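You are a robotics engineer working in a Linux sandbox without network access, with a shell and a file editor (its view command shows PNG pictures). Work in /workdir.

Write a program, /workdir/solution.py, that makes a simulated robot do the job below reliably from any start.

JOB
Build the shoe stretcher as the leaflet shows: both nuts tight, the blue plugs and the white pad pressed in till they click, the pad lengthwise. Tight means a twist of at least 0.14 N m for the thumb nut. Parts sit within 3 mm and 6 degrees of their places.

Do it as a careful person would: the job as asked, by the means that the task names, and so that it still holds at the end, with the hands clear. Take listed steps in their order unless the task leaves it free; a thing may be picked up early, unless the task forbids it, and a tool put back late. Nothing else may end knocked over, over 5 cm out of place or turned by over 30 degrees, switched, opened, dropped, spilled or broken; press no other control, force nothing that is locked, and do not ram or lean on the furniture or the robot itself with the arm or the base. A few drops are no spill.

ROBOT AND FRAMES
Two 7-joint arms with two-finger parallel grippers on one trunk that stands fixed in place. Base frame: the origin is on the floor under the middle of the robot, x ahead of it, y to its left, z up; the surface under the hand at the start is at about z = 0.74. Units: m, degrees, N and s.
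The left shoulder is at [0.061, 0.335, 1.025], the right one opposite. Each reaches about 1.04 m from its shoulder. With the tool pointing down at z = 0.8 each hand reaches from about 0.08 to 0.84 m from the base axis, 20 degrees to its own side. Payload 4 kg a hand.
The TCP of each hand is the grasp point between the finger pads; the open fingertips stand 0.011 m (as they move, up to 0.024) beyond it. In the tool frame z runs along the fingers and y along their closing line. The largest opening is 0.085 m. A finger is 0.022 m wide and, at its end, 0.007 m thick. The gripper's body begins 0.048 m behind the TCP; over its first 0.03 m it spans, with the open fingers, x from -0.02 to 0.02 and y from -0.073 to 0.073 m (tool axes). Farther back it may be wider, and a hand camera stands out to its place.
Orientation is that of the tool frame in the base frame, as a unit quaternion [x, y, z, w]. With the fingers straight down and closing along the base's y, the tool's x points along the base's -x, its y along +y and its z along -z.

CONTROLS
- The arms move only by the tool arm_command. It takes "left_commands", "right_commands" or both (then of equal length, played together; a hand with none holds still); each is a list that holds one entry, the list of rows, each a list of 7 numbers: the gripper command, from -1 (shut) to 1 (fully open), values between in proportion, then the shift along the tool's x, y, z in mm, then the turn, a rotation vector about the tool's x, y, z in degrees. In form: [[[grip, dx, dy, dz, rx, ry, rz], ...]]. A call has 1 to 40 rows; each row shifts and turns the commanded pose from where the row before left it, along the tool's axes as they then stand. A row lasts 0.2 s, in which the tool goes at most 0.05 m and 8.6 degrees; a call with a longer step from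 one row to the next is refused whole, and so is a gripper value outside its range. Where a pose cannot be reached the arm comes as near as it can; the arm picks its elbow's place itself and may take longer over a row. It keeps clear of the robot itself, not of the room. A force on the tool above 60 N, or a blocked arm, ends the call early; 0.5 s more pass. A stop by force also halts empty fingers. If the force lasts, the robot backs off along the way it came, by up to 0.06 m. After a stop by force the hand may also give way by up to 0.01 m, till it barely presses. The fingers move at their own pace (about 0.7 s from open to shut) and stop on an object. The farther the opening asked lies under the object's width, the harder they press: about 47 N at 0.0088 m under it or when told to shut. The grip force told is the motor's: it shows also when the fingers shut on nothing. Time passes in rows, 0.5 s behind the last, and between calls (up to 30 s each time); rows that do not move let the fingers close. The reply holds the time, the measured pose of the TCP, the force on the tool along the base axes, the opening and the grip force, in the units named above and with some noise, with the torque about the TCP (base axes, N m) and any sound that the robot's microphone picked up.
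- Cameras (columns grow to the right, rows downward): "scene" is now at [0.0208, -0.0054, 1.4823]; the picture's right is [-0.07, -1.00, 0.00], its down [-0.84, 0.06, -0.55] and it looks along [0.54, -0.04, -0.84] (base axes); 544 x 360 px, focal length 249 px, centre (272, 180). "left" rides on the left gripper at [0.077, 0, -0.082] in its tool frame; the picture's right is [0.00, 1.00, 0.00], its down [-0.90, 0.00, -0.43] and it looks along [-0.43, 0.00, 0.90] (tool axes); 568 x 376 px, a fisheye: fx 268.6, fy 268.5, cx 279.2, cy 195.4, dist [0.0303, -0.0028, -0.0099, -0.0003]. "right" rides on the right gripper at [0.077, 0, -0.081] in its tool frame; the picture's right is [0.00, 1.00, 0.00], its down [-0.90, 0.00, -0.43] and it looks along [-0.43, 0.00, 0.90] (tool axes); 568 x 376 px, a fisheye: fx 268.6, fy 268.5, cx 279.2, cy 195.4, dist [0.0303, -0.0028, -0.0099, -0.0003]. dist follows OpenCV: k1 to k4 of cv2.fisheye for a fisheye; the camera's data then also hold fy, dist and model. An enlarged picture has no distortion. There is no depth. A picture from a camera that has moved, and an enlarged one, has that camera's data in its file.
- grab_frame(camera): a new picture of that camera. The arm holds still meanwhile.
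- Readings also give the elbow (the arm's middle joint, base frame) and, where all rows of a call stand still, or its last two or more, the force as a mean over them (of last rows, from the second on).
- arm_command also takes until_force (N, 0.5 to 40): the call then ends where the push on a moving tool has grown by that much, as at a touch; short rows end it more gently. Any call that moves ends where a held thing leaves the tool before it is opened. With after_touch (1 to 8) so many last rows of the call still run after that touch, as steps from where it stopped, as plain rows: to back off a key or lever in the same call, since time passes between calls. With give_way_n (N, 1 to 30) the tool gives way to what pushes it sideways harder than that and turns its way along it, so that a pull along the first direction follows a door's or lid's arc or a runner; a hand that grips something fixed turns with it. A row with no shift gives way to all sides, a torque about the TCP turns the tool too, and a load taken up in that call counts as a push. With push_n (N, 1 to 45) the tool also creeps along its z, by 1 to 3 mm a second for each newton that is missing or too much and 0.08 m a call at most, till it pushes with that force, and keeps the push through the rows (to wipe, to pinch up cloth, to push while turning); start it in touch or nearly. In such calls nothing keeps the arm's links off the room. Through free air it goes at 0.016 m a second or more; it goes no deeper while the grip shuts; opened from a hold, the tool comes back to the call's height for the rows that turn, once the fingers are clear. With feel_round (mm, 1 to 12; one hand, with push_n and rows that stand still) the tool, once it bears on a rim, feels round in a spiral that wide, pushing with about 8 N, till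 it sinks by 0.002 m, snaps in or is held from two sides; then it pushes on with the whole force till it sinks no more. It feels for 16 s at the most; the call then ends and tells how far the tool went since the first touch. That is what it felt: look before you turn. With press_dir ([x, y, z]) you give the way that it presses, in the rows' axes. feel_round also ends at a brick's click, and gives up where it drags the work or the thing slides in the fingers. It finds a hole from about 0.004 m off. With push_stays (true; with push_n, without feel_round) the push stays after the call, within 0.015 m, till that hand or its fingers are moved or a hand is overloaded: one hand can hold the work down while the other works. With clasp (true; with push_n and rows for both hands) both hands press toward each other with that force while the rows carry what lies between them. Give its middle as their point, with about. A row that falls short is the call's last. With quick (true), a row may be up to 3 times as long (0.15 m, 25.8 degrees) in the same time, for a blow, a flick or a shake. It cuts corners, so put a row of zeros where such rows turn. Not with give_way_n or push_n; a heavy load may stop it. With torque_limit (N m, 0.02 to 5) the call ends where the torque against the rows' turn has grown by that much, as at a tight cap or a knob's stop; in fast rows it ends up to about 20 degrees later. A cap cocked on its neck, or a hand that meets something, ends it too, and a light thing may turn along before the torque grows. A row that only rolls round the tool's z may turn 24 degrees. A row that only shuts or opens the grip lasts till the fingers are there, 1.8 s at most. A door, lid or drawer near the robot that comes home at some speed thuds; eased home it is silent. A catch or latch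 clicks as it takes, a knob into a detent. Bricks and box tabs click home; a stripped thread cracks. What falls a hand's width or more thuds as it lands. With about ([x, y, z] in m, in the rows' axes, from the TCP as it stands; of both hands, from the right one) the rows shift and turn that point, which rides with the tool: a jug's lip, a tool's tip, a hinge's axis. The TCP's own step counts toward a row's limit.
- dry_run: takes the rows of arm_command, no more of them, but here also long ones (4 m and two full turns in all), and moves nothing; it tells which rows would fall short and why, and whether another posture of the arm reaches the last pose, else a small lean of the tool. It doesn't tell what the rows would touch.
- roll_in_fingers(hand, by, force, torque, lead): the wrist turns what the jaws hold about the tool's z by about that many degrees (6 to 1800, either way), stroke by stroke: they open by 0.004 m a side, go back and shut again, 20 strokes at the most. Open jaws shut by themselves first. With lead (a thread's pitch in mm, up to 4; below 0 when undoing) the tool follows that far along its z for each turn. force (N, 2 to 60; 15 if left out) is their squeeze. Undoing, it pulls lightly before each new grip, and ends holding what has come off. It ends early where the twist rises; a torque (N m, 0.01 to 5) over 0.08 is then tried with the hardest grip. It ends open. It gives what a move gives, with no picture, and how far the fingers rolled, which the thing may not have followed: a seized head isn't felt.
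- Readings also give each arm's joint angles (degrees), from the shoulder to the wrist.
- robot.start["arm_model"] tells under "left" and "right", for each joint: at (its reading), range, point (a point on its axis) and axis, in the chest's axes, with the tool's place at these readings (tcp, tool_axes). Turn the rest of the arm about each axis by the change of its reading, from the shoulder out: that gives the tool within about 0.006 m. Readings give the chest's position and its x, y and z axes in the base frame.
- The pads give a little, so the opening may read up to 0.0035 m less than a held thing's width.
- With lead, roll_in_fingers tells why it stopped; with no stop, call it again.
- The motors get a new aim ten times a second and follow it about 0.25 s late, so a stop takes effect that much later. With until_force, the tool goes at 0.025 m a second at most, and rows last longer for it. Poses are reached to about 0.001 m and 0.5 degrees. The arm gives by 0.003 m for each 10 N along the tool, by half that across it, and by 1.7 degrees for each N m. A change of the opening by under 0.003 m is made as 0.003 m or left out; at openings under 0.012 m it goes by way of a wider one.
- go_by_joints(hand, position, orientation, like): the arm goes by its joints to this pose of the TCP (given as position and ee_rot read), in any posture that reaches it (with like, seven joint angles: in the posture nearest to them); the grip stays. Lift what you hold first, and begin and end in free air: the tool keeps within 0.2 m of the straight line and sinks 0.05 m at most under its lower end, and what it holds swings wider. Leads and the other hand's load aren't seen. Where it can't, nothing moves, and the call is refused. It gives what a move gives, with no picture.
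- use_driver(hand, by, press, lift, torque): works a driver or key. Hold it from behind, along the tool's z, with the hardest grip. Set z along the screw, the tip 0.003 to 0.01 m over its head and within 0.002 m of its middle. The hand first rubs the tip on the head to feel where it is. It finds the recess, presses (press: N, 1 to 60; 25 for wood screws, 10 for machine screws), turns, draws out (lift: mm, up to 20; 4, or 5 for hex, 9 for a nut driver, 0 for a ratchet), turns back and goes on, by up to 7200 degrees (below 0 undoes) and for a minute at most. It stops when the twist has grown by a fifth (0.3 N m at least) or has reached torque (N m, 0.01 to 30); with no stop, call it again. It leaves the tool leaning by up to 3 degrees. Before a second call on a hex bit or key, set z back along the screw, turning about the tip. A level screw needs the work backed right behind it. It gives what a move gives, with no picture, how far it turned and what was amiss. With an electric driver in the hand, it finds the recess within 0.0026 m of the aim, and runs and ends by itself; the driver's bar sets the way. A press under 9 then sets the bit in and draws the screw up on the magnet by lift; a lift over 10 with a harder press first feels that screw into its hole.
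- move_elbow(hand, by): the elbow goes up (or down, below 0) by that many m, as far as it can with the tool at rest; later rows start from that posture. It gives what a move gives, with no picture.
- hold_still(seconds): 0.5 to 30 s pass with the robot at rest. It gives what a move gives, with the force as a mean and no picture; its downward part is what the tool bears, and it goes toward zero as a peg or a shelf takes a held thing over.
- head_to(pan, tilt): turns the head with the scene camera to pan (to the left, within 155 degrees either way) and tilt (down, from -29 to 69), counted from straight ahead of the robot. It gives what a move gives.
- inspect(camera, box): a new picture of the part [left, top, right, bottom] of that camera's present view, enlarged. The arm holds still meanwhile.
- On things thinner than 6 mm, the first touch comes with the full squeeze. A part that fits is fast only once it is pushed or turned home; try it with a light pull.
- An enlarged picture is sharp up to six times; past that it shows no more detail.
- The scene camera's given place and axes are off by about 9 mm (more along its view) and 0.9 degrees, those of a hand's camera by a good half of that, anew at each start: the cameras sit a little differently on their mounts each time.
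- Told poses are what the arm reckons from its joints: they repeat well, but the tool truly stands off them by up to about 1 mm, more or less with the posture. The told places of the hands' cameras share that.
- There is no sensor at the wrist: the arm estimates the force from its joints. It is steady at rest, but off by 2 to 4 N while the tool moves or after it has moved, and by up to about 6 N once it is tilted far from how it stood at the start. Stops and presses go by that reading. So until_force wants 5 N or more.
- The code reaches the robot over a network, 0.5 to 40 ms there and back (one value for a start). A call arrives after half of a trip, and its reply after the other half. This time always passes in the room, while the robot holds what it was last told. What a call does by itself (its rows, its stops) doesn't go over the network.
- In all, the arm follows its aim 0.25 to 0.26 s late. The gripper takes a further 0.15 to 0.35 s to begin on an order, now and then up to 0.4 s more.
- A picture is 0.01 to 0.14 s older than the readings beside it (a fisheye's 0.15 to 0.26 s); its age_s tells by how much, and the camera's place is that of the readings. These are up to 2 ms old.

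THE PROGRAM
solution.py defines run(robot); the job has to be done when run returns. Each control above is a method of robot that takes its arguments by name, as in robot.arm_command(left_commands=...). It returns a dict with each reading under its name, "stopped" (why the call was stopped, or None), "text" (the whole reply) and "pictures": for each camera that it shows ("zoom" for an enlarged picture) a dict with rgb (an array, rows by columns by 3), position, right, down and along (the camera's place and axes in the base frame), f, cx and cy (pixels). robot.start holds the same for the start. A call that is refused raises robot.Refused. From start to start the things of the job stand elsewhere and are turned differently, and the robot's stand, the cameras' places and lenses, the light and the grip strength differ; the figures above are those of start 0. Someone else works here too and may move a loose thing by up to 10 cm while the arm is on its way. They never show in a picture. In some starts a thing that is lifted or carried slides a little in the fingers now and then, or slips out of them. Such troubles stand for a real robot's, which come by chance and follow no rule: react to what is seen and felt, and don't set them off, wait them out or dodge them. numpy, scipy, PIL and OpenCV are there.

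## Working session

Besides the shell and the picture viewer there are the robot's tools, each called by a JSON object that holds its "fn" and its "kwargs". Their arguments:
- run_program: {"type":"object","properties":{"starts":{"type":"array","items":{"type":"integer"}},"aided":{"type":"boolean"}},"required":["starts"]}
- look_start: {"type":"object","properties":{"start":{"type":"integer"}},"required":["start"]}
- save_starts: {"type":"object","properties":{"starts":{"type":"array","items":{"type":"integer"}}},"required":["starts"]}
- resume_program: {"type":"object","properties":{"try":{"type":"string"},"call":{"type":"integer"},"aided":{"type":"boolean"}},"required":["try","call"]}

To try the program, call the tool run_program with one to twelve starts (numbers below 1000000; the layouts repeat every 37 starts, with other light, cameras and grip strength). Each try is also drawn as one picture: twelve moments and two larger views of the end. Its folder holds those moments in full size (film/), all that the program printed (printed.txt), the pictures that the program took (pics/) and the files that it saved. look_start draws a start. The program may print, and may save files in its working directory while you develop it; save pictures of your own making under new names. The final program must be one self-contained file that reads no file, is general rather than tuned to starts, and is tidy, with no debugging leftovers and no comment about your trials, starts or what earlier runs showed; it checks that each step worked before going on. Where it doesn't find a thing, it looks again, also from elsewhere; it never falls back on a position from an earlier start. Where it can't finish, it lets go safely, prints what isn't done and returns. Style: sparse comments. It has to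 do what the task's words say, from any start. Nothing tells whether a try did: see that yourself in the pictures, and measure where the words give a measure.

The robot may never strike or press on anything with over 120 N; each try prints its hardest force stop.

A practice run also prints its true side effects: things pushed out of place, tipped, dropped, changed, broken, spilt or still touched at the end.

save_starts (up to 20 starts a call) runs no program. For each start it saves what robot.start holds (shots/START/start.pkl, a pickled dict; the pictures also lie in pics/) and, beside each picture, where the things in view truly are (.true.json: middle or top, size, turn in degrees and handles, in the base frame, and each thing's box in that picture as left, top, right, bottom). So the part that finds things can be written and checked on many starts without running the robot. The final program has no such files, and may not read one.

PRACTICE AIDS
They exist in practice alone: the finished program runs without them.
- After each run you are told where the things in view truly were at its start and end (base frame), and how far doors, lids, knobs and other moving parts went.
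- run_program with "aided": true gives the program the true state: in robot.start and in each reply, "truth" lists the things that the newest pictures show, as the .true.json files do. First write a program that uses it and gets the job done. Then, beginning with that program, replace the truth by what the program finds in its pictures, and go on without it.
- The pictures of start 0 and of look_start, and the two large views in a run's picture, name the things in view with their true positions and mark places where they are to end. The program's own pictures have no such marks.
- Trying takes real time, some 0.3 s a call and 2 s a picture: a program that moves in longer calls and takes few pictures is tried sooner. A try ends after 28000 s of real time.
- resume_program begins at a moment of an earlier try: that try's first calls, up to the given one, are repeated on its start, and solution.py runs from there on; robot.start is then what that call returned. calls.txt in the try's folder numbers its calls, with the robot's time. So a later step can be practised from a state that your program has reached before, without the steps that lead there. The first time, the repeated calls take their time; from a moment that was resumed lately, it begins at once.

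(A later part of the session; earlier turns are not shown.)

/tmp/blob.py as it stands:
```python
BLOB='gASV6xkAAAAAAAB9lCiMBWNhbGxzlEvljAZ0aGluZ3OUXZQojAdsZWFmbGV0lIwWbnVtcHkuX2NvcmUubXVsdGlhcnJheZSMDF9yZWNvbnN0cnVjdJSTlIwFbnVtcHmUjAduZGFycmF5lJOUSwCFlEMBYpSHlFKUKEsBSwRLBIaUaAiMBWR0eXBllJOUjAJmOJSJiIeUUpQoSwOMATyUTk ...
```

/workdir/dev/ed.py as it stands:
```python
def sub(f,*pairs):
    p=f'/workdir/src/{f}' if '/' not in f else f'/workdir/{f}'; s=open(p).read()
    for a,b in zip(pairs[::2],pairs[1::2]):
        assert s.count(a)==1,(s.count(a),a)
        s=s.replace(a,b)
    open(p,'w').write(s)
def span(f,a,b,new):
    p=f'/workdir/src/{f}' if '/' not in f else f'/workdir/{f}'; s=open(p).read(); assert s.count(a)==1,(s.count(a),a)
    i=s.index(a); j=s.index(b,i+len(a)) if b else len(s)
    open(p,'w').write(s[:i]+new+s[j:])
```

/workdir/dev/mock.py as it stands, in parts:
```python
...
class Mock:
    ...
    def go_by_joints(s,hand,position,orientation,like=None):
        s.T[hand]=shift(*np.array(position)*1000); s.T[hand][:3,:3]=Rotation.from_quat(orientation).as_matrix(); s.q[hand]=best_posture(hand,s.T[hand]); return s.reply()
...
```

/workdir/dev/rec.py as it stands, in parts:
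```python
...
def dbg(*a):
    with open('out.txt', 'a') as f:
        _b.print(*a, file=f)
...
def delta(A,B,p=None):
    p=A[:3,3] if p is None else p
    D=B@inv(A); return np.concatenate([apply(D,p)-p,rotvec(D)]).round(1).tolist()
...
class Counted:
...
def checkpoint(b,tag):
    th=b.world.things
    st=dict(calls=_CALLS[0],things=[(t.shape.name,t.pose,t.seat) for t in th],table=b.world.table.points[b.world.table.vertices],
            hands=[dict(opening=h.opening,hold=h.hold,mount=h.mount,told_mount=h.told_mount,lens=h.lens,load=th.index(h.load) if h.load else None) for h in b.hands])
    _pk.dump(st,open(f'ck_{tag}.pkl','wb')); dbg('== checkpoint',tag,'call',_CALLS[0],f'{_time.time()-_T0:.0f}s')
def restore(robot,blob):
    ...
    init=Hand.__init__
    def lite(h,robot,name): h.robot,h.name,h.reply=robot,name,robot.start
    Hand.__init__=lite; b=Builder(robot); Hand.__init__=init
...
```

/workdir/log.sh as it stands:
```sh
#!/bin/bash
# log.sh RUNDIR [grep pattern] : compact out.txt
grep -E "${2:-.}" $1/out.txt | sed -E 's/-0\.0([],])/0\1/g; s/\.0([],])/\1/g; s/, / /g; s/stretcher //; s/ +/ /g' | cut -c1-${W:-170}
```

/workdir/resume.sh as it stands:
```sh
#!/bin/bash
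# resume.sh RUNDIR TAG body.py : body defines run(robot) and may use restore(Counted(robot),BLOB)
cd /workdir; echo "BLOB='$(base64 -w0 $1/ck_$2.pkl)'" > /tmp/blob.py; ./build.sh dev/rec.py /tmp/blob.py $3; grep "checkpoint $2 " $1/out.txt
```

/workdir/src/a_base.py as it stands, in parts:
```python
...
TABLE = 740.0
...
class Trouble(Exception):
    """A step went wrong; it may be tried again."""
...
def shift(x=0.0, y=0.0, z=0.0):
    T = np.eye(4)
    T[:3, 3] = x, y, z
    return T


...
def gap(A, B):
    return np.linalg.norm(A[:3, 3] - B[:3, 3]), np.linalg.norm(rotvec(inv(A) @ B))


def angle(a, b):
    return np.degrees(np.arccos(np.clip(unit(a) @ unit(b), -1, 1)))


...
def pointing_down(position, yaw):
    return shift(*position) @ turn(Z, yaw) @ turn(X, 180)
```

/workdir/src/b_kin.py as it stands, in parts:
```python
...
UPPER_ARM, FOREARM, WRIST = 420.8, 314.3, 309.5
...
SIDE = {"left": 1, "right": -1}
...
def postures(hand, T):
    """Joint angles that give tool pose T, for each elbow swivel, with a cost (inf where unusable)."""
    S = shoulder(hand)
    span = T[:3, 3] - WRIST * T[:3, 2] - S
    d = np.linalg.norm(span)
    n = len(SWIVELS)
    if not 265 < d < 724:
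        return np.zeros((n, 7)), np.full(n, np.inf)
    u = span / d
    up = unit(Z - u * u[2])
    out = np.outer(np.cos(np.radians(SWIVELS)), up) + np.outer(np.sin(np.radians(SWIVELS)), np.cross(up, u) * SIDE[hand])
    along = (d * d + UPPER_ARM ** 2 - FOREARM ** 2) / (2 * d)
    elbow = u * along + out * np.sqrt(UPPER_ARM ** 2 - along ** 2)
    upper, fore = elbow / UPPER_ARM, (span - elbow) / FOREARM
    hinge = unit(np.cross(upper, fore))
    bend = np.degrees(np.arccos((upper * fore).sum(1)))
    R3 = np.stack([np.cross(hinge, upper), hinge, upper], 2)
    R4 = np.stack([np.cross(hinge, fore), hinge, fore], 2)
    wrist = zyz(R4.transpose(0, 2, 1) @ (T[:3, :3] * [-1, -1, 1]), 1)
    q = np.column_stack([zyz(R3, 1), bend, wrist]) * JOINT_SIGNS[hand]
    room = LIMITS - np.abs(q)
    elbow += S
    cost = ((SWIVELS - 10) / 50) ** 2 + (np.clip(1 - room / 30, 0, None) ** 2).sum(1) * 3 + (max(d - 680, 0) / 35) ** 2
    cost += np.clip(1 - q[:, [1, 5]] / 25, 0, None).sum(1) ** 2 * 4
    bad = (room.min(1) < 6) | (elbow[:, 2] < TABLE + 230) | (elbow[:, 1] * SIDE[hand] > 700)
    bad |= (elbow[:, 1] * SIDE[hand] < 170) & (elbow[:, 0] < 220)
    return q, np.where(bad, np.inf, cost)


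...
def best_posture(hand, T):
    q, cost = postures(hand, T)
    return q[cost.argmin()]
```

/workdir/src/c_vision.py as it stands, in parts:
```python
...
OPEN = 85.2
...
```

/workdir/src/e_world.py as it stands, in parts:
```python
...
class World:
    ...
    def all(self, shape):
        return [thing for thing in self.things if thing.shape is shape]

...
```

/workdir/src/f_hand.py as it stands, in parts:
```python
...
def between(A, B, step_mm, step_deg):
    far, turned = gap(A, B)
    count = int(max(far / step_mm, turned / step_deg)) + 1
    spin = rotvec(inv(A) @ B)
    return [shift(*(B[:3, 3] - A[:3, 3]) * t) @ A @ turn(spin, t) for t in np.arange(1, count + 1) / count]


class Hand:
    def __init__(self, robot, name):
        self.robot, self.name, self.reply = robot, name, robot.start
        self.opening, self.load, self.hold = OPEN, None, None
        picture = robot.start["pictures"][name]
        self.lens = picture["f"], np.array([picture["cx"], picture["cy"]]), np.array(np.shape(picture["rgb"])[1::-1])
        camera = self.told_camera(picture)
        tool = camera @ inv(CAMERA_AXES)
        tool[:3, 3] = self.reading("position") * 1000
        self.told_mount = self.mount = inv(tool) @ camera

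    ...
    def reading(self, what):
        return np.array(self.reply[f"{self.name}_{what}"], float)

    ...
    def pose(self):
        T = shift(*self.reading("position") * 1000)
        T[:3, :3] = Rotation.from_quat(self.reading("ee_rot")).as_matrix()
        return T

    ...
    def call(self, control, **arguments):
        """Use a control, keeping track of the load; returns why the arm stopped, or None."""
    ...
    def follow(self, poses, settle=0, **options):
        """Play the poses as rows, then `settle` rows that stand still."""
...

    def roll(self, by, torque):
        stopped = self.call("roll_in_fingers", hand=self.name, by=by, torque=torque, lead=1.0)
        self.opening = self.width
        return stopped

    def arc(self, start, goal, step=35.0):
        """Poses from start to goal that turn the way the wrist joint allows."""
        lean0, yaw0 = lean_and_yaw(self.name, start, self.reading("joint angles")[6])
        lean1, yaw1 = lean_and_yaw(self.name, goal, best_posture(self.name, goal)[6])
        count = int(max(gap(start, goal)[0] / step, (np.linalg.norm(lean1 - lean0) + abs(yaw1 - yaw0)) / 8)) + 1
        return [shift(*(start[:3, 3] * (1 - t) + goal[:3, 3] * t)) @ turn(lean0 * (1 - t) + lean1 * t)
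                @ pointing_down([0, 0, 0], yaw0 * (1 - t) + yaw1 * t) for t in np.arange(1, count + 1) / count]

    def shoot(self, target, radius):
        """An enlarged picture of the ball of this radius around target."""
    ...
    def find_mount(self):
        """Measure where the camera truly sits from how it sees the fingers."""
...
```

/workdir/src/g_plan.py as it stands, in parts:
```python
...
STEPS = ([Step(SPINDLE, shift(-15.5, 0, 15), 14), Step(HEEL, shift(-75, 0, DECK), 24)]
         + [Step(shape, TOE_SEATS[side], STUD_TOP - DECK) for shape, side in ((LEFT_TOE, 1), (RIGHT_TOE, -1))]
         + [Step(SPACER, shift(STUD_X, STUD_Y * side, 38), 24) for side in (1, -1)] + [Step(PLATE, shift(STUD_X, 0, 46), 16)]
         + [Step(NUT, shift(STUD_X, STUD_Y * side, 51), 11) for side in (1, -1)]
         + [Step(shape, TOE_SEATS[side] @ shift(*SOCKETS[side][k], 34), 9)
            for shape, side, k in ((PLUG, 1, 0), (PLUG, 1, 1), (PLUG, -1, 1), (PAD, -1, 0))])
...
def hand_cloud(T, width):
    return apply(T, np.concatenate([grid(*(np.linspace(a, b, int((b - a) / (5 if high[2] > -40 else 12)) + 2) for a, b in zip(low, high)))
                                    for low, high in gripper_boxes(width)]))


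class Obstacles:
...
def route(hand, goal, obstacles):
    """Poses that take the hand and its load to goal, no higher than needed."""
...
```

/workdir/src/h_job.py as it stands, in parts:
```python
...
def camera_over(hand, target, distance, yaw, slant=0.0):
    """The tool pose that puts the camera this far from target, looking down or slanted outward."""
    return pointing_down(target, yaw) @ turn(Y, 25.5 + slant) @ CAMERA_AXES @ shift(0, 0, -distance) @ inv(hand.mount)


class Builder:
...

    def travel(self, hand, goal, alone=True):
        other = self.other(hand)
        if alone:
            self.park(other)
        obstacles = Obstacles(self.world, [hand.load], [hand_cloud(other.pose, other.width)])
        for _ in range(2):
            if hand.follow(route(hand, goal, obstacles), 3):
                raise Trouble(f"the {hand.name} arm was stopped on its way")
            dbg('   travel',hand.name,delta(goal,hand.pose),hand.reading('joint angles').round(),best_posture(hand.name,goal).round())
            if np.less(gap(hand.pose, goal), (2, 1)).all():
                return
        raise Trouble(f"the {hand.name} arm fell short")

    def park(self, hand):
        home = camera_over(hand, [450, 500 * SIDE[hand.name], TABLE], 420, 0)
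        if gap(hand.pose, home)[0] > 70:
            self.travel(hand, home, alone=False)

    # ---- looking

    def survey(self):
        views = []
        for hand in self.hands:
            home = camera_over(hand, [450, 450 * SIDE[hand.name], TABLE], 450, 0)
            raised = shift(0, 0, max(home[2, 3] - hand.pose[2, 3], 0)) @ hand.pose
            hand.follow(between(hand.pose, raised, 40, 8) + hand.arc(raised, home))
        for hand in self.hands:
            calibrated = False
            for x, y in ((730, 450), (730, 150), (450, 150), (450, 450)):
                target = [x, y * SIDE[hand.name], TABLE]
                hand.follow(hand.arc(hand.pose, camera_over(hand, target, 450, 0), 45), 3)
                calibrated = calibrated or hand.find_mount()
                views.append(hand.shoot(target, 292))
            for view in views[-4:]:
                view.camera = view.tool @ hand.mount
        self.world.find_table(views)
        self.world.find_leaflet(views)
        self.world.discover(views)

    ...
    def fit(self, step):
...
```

{"fn": "resume_program", "kwargs": {"try": "027_start0", "call": 229}}

```text
start 0: the program crashed; ended at 939 s after 19 calls; force stops 0; side effects: st plug1 is still touched; picture: runs/029_start0/film.png
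truly, at the start (base frame, m): stretcher bar middle [0.427, 0.01, 0.771], turned -33.0 degrees; stretcher spindle middle [0.616, 0.0, 0.76], turned -90.0 degrees; left toe half middle [0.661, -0.275, 0.757], turned -86.0 degrees; right toe half middle [0.499, -0.352, 0.757], turned -93.0 degrees; heel block middle [0.822, 0.349, 0.763], turned 174.0 degrees; link plate middle [0.769, 0.158, 0.742], turned 4.0 degrees; spacer ring middle [0.72, 0.289, 0.744], turned -63.0 degrees; spacer ring middle [0.406, 0.332, 0.744], turned -111.0 degrees; thumb nut middle [0.402, 0.406, 0.746], turned 115.0 degrees; thumb nut middle [0.56, 0.142, 0.746], turned 176.0 degrees; pressure plug middle [0.777, -0.454, 0.748], turned -48.0 degrees; pressure plug middle [0.572, -0.223, 0.748], turned -42.0 degrees; pressure plug middle [0.565, -0.364, 0.748], turned -120.0 degrees; instep pad middle [0.761, -0.145, 0.752], turned -87.0 degrees
truly, at the end (base frame, m): stretcher bar middle [0.43, 0.077, 0.771], turned -79.0 degrees; stretcher spindle middle [0.427, 0.091, 0.755], turned -78.0 degrees; left toe half middle [0.484, -0.045, 0.761], turned -78.0 degrees; right toe half middle [0.428, -0.057, 0.761], turned -79.0 degrees; heel block middle [0.414, 0.153, 0.767], turned -79.0 degrees; link plate middle [0.443, 0.013, 0.788], turned -78.0 degrees; spacer ring middle [0.466, 0.018, 0.782], turned -172.0 degrees; spacer ring middle [0.42, 0.009, 0.782], turned 113.0 degrees; thumb nut middle [0.419, 0.009, 0.797], turned -66.0 degrees; thumb nut middle [0.466, 0.018, 0.797], turned 72.0 degrees; pressure plug middle [0.528, 0.067, 0.824], turned -73.0 degrees; instep pad middle [0.761, -0.145, 0.752], turned -87.0 degrees; leaflet middle [0.958, 0.032, 0.873], turned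 -103.0 degrees
Traceback (most recent call last):
  File "solution.py", line 1524, in run
    checkpoint(b,k); b.fit(STEPS[k])
                     ~~~~~^^^^^^^^^^
  File "solution.py", line 1449, in fit
    hand = self.fetch(step)
  File "solution.py", line 1354, in fetch
    return self.pass_over(grasp.hand) if shape in PASSING_GRIPS else grasp.hand
           ~~~~~~~~~~~~~~^^^^^^^^^^^^
  File "solution.py", line 1362, in pass_over
    self.travel(giver, T)
    ~~~~~~~~~~~^^^^^^^^^^
  File "solution.py", line 1196, in travel
    raise Trouble(f"the {hand.name} arm fell short")
<run_path>.Trouble: the right arm fell short
```

```bash
cd /workdir && R=$(ls -d runs/* | tail -1); echo $R; W=200 ./log.sh $R ; tail -4 $R/printed.txt
```

```text
runs/029_start0
work 1 [0.1 1.2 0 0 0 -0.4] 0.85
 travel right [-0.1 0.3 0.2 -0.1 0 0.1] [162. -46. 142. 107. -2. 35. -86.] [ -1. 41. -15. 106. -29. 39. -64.]
steady [-0.4 0.5 0.3] [ 0.1 0. -0.1] [1.6 4. 0.5] 
tight the twist at the wrist rose to the torque asked for ['fingers rolled: 51.0' 'strokes: 2']
tight the twist at the wrist rose to the torque asked for ['fingers rolled: 2.0' 'strokes: 2']
work 2 [1.1 1.5 0 0 0 -1.3] 0.86
== checkpoint 9 call 239 194s
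 travel left [0.6 -0.3 -0.2 0.1 0.1 -0.4] [-30. -2. 8. 111. -18. 52. 47.] [-119. 24. -107. 111. 21. 53. 6.]
 travel right [0.7 0 -1.1 0 0 -0.1] [159. -53. 127. 92. 48. 60. 4.] [ 2. 43. -15. 91. 13. 48. 29.]
confirm pressure plug 3 [0.1 0.3 -0.1 0 0 -2.3] 1.0
pick right pressure plug [ 572.11 -221.75 748.01] lean 0.0 True 14 [-0.3 0.2 -0.4 0 0 0] None
 travel right [7.1 -52.3 -5.6 -3.7 -0.6 -3.1] [175. -78. 93. 76. 63. 75. -2.] [ 25. 52. -12. 69. -18. 57. 47.]
 travel right [7.2 -52.1 -4.5 -3.8 -0.6 -3.1] [175. -79. 92. 76. 64. 76. -3.] [ 25. 52. -12. 69. -18. 57. 47.]
    ~~~~~~~~~~~^^^^^^^^^^
  File "solution.py", line 1196, in travel
    raise Trouble(f"the {hand.name} arm fell short")
<run_path>.Trouble: the right arm fell short
```

```bash
cd /workdir
python3 - <<'EOF'
exec(open('/workdir/dev/ed.py').read())
sub('b_kin.py','''    cost += np.clip(1 - q[:, [1, 5]] / 25, 0, None).sum(1) ** 2 * 4
    bad = (room.min(1) < 6)''','''    # An upper arm that leans back past the vertical may come out with the shoulder flipped.
    forward = angle(u, Z) - np.degrees(np.arccos(along / UPPER_ARM))
    cost += (np.clip(1 - q[:, 5] / 25, 0, None) ** 2 + max(1 - forward / 25, 0) ** 2 * 2) * 4
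    bad = (forward < 4) | (room.min(1) < 6)''')
sub('f_hand.py','''    def roll(self''','''    def repose(self, goal):
        self.call("go_by_joints", hand=self.name, position=(goal[:3, 3] / 1000).tolist(),
                  orientation=Rotation.from_matrix(goal[:3, :3]).as_quat().tolist(), like=best_posture(self.name, goal).tolist())

    def roll(self''',
'''        self.opening, self.load, self.hold = OPEN, None, None
''','''        self.opening, self.load, self.hold = OPEN, None, None
        self.home = pointing_down([520, 480 * SIDE[name], TABLE + 210], 0)
''')
span('h_job.py','    def travel(self','    # ---- looking','''    def go(self, hand, goal):
        other = self.other(hand)
        if hand.follow(route(hand, goal, Obstacles(self.world, [hand.load], [hand_cloud(other.pose, other.width)])), 3):
            raise Trouble(f"the {hand.name} arm was stopped on its way")
        dbg('   travel',hand.name,delta(goal,hand.pose),hand.reading('joint angles').round(),best_posture(hand.name,goal).round())
        return np.less(gap(hand.pose, goal), (2.5, 1.2)).all()

    def travel(self, hand, goal, alone=True):
        if alone:
            self.park(self.other(hand))
        if not (self.go(hand, goal) or self.go(hand, goal)) or hand.reading("joint angles")[1] < 0:
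            self.go(hand, hand.home)
            hand.repose(hand.home)
            if not self.go(hand, goal):
                raise Trouble(f"the {hand.name} arm fell short")

    def park(self, hand):
        if gap(hand.pose, hand.home)[0] > 40:
            self.travel(hand, hand.home, alone=False)

''')
span('h_job.py','    def survey(self','        self.world.find_table','''    def survey(self):
        views = []
        for hand in self.hands:
            home = shift(0, 0, 130) @ hand.home
            raised = shift(0, 0, max(home[2, 3] - hand.pose[2, 3], 0)) @ hand.pose
            hand.follow(between(hand.pose, raised, 40, 8) + hand.arc(raised, home))
        for hand in self.hands:
            calibrated = False
            for x, y, slant in ((730, 450, 0), (730, 150, 0), (450, 150, -15), (450, 450, -15)):
                target = [x, y * SIDE[hand.name], TABLE]
                hand.follow(hand.arc(hand.pose, camera_over(hand, target, 450, 0, slant), 45), 3)
                calibrated = calibrated or hand.find_mount()
                views.append(hand.shoot(target, 292))
            for view in views[-4:]:
                view.camera = view.tool @ hand.mount
''')
sub('dev/rec.py','def lite(h,robot,name): h.robot,h.name,h.reply=robot,name,robot.start','def lite(h,robot,name): h.robot,h.name,h.reply,h.home=robot,name,robot.start,pointing_down([520, 480 * SIDE[name], TABLE + 210], 0)')
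EOF
cat > dev/e6.py <<'EOF'
def run(robot):
    b=restore(Counted(robot),BLOB)
    for k in range(9,13):
        checkpoint(b,k); b.fit(STEPS[k])
EOF
./resume.sh runs/029_start0 9 dev/e6.py
```

```text
1532 solution.py
== checkpoint 9 call 239 194s
```

{"fn": "resume_program", "kwargs": {"try": "029_start0", "call": 239}}

```text
start 0: the program ran to its end; ended at 1261 s after 167 calls; force stops 0; side effects: none; picture: runs/030_start0/film.png
truly, at the start (base frame, m): stretcher bar middle [0.427, 0.01, 0.771], turned -33.0 degrees; stretcher spindle middle [0.616, 0.0, 0.76], turned -90.0 degrees; left toe half middle [0.661, -0.275, 0.757], turned -86.0 degrees; right toe half middle [0.499, -0.352, 0.757], turned -93.0 degrees; heel block middle [0.822, 0.349, 0.763], turned 174.0 degrees; link plate middle [0.769, 0.158, 0.742], turned 4.0 degrees; spacer ring middle [0.72, 0.289, 0.744], turned -63.0 degrees; spacer ring middle [0.406, 0.332, 0.744], turned -111.0 degrees; thumb nut middle [0.402, 0.406, 0.746], turned 115.0 degrees; thumb nut middle [0.56, 0.142, 0.746], turned 176.0 degrees; pressure plug middle [0.777, -0.454, 0.748], turned -48.0 degrees; pressure plug middle [0.572, -0.223, 0.748], turned -42.0 degrees; pressure plug middle [0.565, -0.364, 0.748], turned -120.0 degrees; instep pad middle [0.761, -0.145, 0.752], turned -87.0 degrees
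truly, at the end (base frame, m): stretcher bar middle [0.43, 0.075, 0.771], turned -77.0 degrees; stretcher spindle middle [0.427, 0.089, 0.755], turned -77.0 degrees; left toe half middle [0.486, -0.046, 0.761], turned -76.0 degrees; right toe half middle [0.431, -0.059, 0.761], turned -78.0 degrees; heel block middle [0.412, 0.151, 0.767], turned -77.0 degrees; link plate middle [0.445, 0.012, 0.788], turned -77.0 degrees; spacer ring middle [0.467, 0.017, 0.782], turned -171.0 degrees; spacer ring middle [0.421, 0.006, 0.782], turned 114.0 degrees; thumb nut middle [0.421, 0.007, 0.797], turned -65.0 degrees; thumb nut middle [0.467, 0.017, 0.797], turned 73.0 degrees; pressure plug middle [0.446, -0.099, 0.781], turned 123.0 degrees; pressure plug middle [0.488, -0.06, 0.786], turned -169.0 degrees; pressure plug middle [0.486, -0.087, 0.789], turned 117.0 degrees; instep pad middle [0.431, -0.057, 0.782], turned 99.0 degrees
```

```bash
cd /workdir && R=$(ls -d runs/* | tail -1); echo $R; W=200 ./log.sh $R | head -60; tail -4 $R/printed.txt
```

```text
runs/030_start0
== checkpoint 9 call 239 170s
 travel left [0.6 -0.4 -0.1 -0.1 -0.1 -0.3] [-18. 28. 0. 87. -0. 64. 19.] [-30. 29. -19. 87. 10. 65. 9.]
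 travel right [0.3 -0.5 -1.1 0.1 0 -0.1] [159. -54. 127. 92. 48. 60. 4.] [ 2. 43. -15. 91. 13. 48. 29.]
 travel right [0 -0.2 -0.3 0.3 0 0] [128. -36. 129. 88. 29. 70. -5.] [-30. 29. -19. 87. 10. 65. 9.]
 travel right [-0.9 0.7 1.7 0.2 -0.1 0.1] [ -5. 45. -26. 90. 23. 50. 21.] [ 2. 43. -15. 91. 13. 48. 29.]
confirm pressure plug 1 [0 0.5 -0.1 0 0 -2.2] 1.0
pick right pressure plug [ 571.99 -221.54 748. ] lean 0.0 True 14 [-0.7 -0.2 -0.4 -0.1 0 -0.1] None
 travel right [0.3 0.1 -0.5 -0.1 -0.1 0] [ 13. 59. -42. 68. 13. 56. 27.] [ 25. 52. -12. 69. -18. 57. 47.]
hold pressure plug 2 kept [-0.2 0 0 0 0 -0.5] 1.0 slid [0 0 0.1 0 1 -0.4] 1.0
 travel left [1.2 0.3 -0.1 0 0.2 0.2] [-33. 80. -49. 62. -13. 86. 131.] [-25. 73. -26. 63. -33. 91. 144.]
pass 3 [1.3 0.4 0.6] 1.0 [-0.2 0.4 -0.9] [-0.4 -0.9 -0.3]
both 15.9 4.8 [1. 0.3 4.1] [0.2 -0.2 -0.2 -0.2 -0.3 -0.3]
 travel right [0.4 -0.1 -0.1 -0.1 0.3 0.1] [-31. 30. -20. 86. 11. 66. 9.] [-30. 29. -19. 87. 10. 65. 9.]
 travel left [-0.3 0.8 -0.6 0.1 0.1 0] [ 59. 49. 33. 77. -27. 62. -123.] [ 38. 46. -7. 76. 6. 58. -147.]
hold pressure plug 4 kept [-0.9 0.2 0 0 0 -0.3] 0.94 slid [-2.5 0 2.3 0 2.9 -0.4] 1.0
work 5 [0.5 -1.1 0 0 0 -0.7] 0.74
aimed [ 0.1 -0. 10.7] [-0.1 0.1 -0. ] [1.5 0.7 2.1] 
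press [] [ 0.7 -0.3 8.9] [ 0. 0. -0.] [-1.1 -0.4 9.4] 
press [] [ 0.7 -0.2 8.9] [ 0. 0. -0.] [-1.6 -0.7 11. ] 
press [] [ 0.8 -0.2 8.9] [ 0. 0. -0.] [-2.5 -1.5 14.4] 
press [] [ 0.9 -0.1 8.9] [ 0. 0. -0.] [-3. -1.8 16. ] 
press [] [ 1.3 -0.1 8.8] [-0.1 -0.1 -0. ] [-3.3 -2.2 18.9] 
press [] [1.4 0.1 8.8] [-0. -0.2 -0. ] [-3.1 -2.8 20.6] 
press [] [1.4 0.1 8.8] [ 0.1 -0.3 -0. ] [-3.3 -2.2 22. ] 
press [] [2.2 0.5 8.5] [ 0.2 -0.4 -0. ] [-2.9 -2.6 24.3] 
press [] [6. 0.3 6.2] [ 0.2 -0.8 -0.2] [ 3.6 -2. 20. ] 
press [] [ 7. -0. 5.4] [ 0.3 -0.9 -0.2] [ 4.4 -1.2 21. ] 
press [] [7.2 0. 4.9] [ 0.4 -1. -0.4] [ 5.3 -1.3 21. ] 
press [] [9.1 0.1 1.4] [ 0.5 -1. -0.2] [ 8.3 -0.8 18. ] 
work 6 [0.8 0.3 0 0 0 0.4] 0.7
== checkpoint 10 call 284 256s
 travel left [1.2 0.4 -1.4 -0.3 0 -0.1] [-11. 29. 12. 87. -7. 65. 24.] [-30. 29. -19. 87. 10. 65. 9.]
 travel right [0.9 0.3 0.7 0.2 -0.3 0] [-32. 52. -51. 94. 46. 58. 114.] [-13. 41. -15. 95. 14. 46. 140.]
confirm pressure plug 7 [-0.3 -1.1 -0.1 0 0 1.5] 1.0
pick right pressure plug [ 564.28 -364.23 748.01] lean 0.0 True 14 [0 -0.1 -0.5 0.1 -0.1 -0.1] None
 travel right [-2.8 -0.3 1.6 0.2 -0.5 0.6] [ 37. 52. 1. 68. -29. 48. -108.] [ 30. 53. -12. 67. -14. 46. -118.]
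 travel right [0.3 -0.3 0 0.2 0.1 -0.5] [ 37. 53. 2. 68. -29. 48. -109.] [ 30. 53. -12. 67. -14. 46. -118.]
hold pressure plug 8 kept [0 0 0 0 0 0] 0.0 slid [-8 0 9 0 -4 0] 0.0
 travel left [-0.1 0.1 -0.8 0.3 0.3 0] [-42. 62. -33. 86. -33. 67. 130.] [-30. 57. -12. 87. -49. 77. 142.]
pass 9 [0.2 1. 0. ] 1.0 [-0. 0.4 -0.9] [-0. -0.9 -0.4]
both 15.9 4.8 [2. 0.2 2.5] [0.7 0.1 -0.5 -0.3 -0.2 0.2]
 travel right [0.8 0.2 2 -0.3 0.3 -0.2] [-22. 29. -6. 86. 4. 65. 15.] [-30. 29. -19. 87. 10. 65. 9.]
 travel left [-2.2 0.1 0.9 -0.1 0.1 -0.4] [ 64. 54. 42. 69. -36. 69. -123.] [ 45. 50. 0. 68. 0. 63. -146.]
hold pressure plug 10 kept [-0.6 0.1 0 0 0 0.4] 1.0 slid [-1.3 0.1 1 0 3.6 0] 0.97
work 11 [0 0 0 0 0 0.2] 0.62
aimed [ 0.5 -0.2 10.7] [ 0. -0. 0.2] [0.9 0.8 2.1] 
press [] [-0.4 -0.2 8.2] [ 0. -0. 0.2] [-0.9 -0.2 8.5] 
press [] [-0.4 -0.2 8.2] [ 0. -0. 0.2] [-1.3 -0.6 10. ] 
press [] [-0.3 -0.1 8.2] [ 0. -0. 0.2] [-2.3 -1.2 13.2] 
press [] [-0.3 -0.1 8.2] [ 0. -0. 0.2] [-2.8 -1.6 14.8] 
press [] [-0.2 -0. 8.2] [ 0. -0. 0.2] [-3.2 -1.8 16.4] 
press [] [-0.1 0.1 8.2] [ 0. -0. 0.2] [-4.2 -2.5 19.6] 
press [] [0. 0.2 8.1] [-0.1 -0.1 0.2] [-4.6 -2.8 21.1] 
press [] [0.6 0.3 7.7] [ 0. -0.2 0.2] [-4.5 -3. 23.5] 
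press [] [1.1 0.3 7.4] [ 0.1 -0.3 0.2] [-3.3 -2.3 24.4] 
press [] [2.4 0.8 6.4] [ 0.2 -0.5 0.1] [-2.8 -2. 24.3] 
press [] [3. 0.6 5.9] [ 0.1 -0.5 0.2] [-2.8 -2.7 25.8] 
press [] [3.1 0.5 5.8] [ 0.3 -0.7 0.2] [-2.5 -1.9 26.9] 
work 12 [0.9 -0.8 0 0 0 0.1] 0.62
== checkpoint 11 call 326 353s
```

```bash
cd /workdir && wc -l src/*.py && cat src/a_base.py src/f_hand.py
```

```text
   79 src/a_base.py
   59 src/b_kin.py
  176 src/c_vision.py
  226 src/d_shapes.py
  201 src/e_world.py
  167 src/f_hand.py
  258 src/g_plan.py
  303 src/h_job.py
 1469 total
import collections
import functools
import itertools

import cv2
import numpy as np
from scipy import ndimage
from scipy.spatial import ConvexHull, cKDTree
from scipy.spatial.transform import Rotation

# Lengths are in mm, angles in degrees; poses are 4 x 4 matrices.
TABLE = 740.0
HANDS = ("left", "right")
X, Y, Z = np.eye(3)


class Trouble(Exception):
    """A step went wrong; it may be tried again."""


def unit(v):
    v = np.asarray(v, float)
    return v / np.maximum(np.linalg.norm(v, axis=-1, keepdims=True), 1e-12)


def shift(x=0.0, y=0.0, z=0.0):
    T = np.eye(4)
    T[:3, 3] = x, y, z
    return T


def turn(axis, degrees=1.0):
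    T = np.eye(4)
    T[:3, :3] = cv2.Rodrigues(np.radians(np.asarray(axis, float) * degrees))[0]
    return T


def frame(origin, y, z):
    T = shift(*origin)
    T[:3, :3] = np.column_stack([np.cross(y, z), y, z])
    return T


def inv(T):
    return np.linalg.inv(T)


def apply(T, points):
    return np.asarray(points, float) @ T[:3, :3].T + T[:3, 3]


def rotvec(T):
    return Rotation.from_matrix(T[:3, :3]).as_rotvec(degrees=True)


def gap(A, B):
    return np.linalg.norm(A[:3, 3] - B[:3, 3]), np.linalg.norm(rotvec(inv(A) @ B))


def angle(a, b):
    return np.degrees(np.arccos(np.clip(unit(a) @ unit(b), -1, 1)))


def swing(a, b):
    return turn(unit(np.cross(a, b)), angle(a, b))


def heading(v):
    return np.degrees(np.arctan2(v[1], v[0]))


def wrap(degrees):
    return (degrees + 180) % 360 - 180


def pointing_down(position, yaw):
    return shift(*position) @ turn(Z, yaw) @ turn(X, 180)


# ---------------------------------------------------------------- moving a hand

def lean_and_yaw(hand, T, roll):
    """Split an orientation into a lean from straight down and a yaw, unwound to suit wrist roll angle `roll`."""
    lean = swing(-Z, T[:3, 2])
    yaw = heading((inv(lean) @ T)[:3, 0])
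    expected = heading(T[:3, 3] - WRIST * T[:3, 2] - shoulder(hand)) - SIDE[hand] * roll
    return rotvec(lean), expected + wrap(yaw - expected)


def between(A, B, step_mm, step_deg):
    far, turned = gap(A, B)
    count = int(max(far / step_mm, turned / step_deg)) + 1
    spin = rotvec(inv(A) @ B)
    return [shift(*(B[:3, 3] - A[:3, 3]) * t) @ A @ turn(spin, t) for t in np.arange(1, count + 1) / count]


class Hand:
    def __init__(self, robot, name):
        self.robot, self.name, self.reply = robot, name, robot.start
        self.opening, self.load, self.hold = OPEN, None, None
        self.home = pointing_down([520, 480 * SIDE[name], TABLE + 210], 0)
        picture = robot.start["pictures"][name]
        self.lens = picture["f"], np.array([picture["cx"], picture["cy"]]), np.array(np.shape(picture["rgb"])[1::-1])
        camera = self.told_camera(picture)
        tool = camera @ inv(CAMERA_AXES)
        tool[:3, 3] = self.reading("position") * 1000
        self.told_mount = self.mount = inv(tool) @ camera

    @staticmethod
    def told_camera(picture):
        along = unit(picture["along"])
        return frame(np.array(picture["position"]) * 1000, unit(np.cross(along, picture["right"])), along)

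    def reading(self, what):
        return np.array(self.reply[f"{self.name}_{what}"], float)

    @property
    def pose(self):
        T = shift(*self.reading("position") * 1000)
        T[:3, :3] = Rotation.from_quat(self.reading("ee_rot")).as_matrix()
        return T

    @property
    def width(self):
        return float(self.reading("width")) * 1000

    def call(self, control, **arguments):
        """Use a control, keeping track of the load; returns why the arm stopped, or None."""
        self.reply = getattr(self.robot, control)(**arguments)
        stopped = self.reply["stopped"]
        if self.load:
            self.load.pose = self.pose @ self.hold
            if "left the tool" in (stopped or "") or self.width < max(self.opening + 0.7, 1.5):
                name, self.load = self.load.shape.name, None
                raise Trouble(f"the {name} slipped out of the fingers")
        return stopped

    def follow(self, poses, settle=0, **options):
        """Play the poses as rows, then `settle` rows that stand still."""
        grip = float(np.clip(self.opening / 42.5 - 1, -1, 1))
        steps = [inv(A) @ B for A, B in itertools.pairwise([self.pose, *poses])] + [np.eye(4)] * settle
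        rows = [[grip, *S[:3, 3].round(5).tolist(), *rotvec(S).round(5).tolist()] for S in steps]
        for first in range(0, len(rows), 40):
            if stopped := self.call("arm_command", **{f"{self.name}_commands": [rows[first:first + 40]]}, **options):
                return stopped
        return None

    def move(self, goal, step=30.0, settle=0, **options):
        return self.follow(between(self.pose, goal, step, 8.0), settle, **options)

    def close_in(self, goal):
        """Go to goal along the tool in short moves, which average out the arm's play."""
        for count, back in enumerate((6, 4, 2, 0), 1):
            T = goal @ shift(0, 0, -back)
            self.move(T @ shift(*(inv(T) @ self.pose)[:2, 3] * (1 - 1 / count)), 8, 1)

    def rise(self, by, step=15.0, settle=0, **options):
        return self.move(shift(0, 0, by) @ self.pose, step, settle, **options)

    def spiral(self, radius, turns, depth):
        """Sink in shrinking circles, which draws a pin that has play in a hole to its middle."""
        count = 10 * turns
        left = 1 - np.arange(1, count + 1) / count
        self.follow([shift(*spot * part, depth * (part - 1)) @ self.pose for spot, part in zip(np.tile(circle(radius, 10), (turns, 1)), left)])

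    def feel_for_hole(self):
        """Press lightly and go round in growing circles; tells whether the load sank."""
        level = self.pose[2, 3]
        for radius, press in ((0.7, 1.3), (1.1, 0.2), (1.5, 0), (1.9, 0), (2.4, 0)):
            ring, T = circle(radius, 10), shift(0, 0, -press) @ self.pose
            self.follow([shift(x, y) @ T for x, y in (*ring, *ring[:2])] + turned(T, self.load.pose[:3, 3], Z * radius, (1, 1, -1, -1, 0)))
            dbg('   feel',radius,round(self.pose[2,3]-level,1),self.reading('force'))
            if self.pose[2, 3] < level - 0.9:
                return True
        return False

    def lower(self, level):
        """Lower the load past rims and shoulders; tells whether the tool got down to this level."""
        for _ in range(4):
            self.rise(level - 1.5 - self.pose[2, 3], 2.5, 1, until_force=7)
            dbg('  lowered',round(self.pose[2,3]-level,1),self.reading('force'),sounds(self))
            if self.pose[2, 3] < level + 1.8 or not self.feel_for_hole():
                break
        return self.pose[2, 3] < level + 1.8

    def set_opening(self, opening, settle=1):
        self.opening = opening
        self.follow([], settle)

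    def grasp(self, thing, hold, width):
        self.set_opening(max(width - 9, 0), 2)
        if abs(self.width - width) > 3.5 or self.width < 1.5:
            raise Trouble(f"the fingers missed the {thing.shape.name}")
        self.load, self.hold = thing, hold

    def release(self, room):
        self.load = None
        self.set_opening(min(self.width + room, OPEN), 2)

    def repose(self, goal):
        self.call("go_by_joints", hand=self.name, position=(goal[:3, 3] / 1000).tolist(),
                  orientation=Rotation.from_matrix(goal[:3, :3]).as_quat().tolist(), like=best_posture(self.name, goal).tolist())

    def roll(self, by, torque):
        stopped = self.call("roll_in_fingers", hand=self.name, by=by, torque=torque, lead=1.0)
        self.opening = self.width
        return stopped

    def arc(self, start, goal, step=35.0):
        """Poses from start to goal that turn the way the wrist joint allows."""
        lean0, yaw0 = lean_and_yaw(self.name, start, self.reading("joint angles")[6])
        lean1, yaw1 = lean_and_yaw(self.name, goal, best_posture(self.name, goal)[6])
        count = int(max(gap(start, goal)[0] / step, (np.linalg.norm(lean1 - lean0) + abs(yaw1 - yaw0)) / 8)) + 1
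        return [shift(*(start[:3, 3] * (1 - t) + goal[:3, 3] * t)) @ turn(lean0 * (1 - t) + lean1 * t)
                @ pointing_down([0, 0, 0], yaw0 * (1 - t) + yaw1 * t) for t in np.arange(1, count + 1) / count]

    def shoot(self, target, radius):
        """An enlarged picture of the ball of this radius around target."""
        f, middle, size = self.lens
        c = apply(inv(self.pose @ self.mount), target)
        centre = middle + f * np.radians(angle(c, Z)) * unit(c[:2])
        half = max(f * np.arctan(radius / np.linalg.norm(c)), 30)
        centre = np.clip(centre, np.minimum(half, size / 2), np.maximum(size - half, size / 2))
        box = [int(v) for v in (*np.maximum(centre - half, 0), *np.minimum(centre + half, size))]
        picture = self.robot.inspect(camera=self.name, box=box)["pictures"]["zoom"]
        tool = self.told_camera(picture) @ inv(self.told_mount)
        return View(picture, tool @ self.mount, tool, OPEN if self.width > 84 else self.width)

    def find_mount(self):
        """Measure where the camera truly sits from how it sees the fingers."""
        self.set_opening(OPEN, 2)
        views = [self.shoot(apply(self.pose, [0, y, -6]), 27) for y in (-46, 46)]
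        self.set_opening(30, 3)
        views.append(self.shoot(apply(self.pose, [0, 0, 4]), 36))
        self.set_opening(OPEN)
        for view in views:
            view.camera = self.mount
        offsets = grid(range(-14, 15, 2), range(-14, 15, 2), range(-27, 28, 3)) @ self.mount[:3, :3].T
        ranked = offsets[np.argsort(-sweep(finger_outline, views, np.eye(4), offsets, 0.8))[:6]]
        T, share = max((refine(finger_outline, views, shift(*offset), (9, 9, 9, 2, 2, 2), (2, 1, 0.6, 0.3, 0.3))
                        for offset in ranked), key=lambda fit: fit[1])
        if share > 0.7:
            self.mount = inv(T) @ self.mount
        return share > 0.7
```

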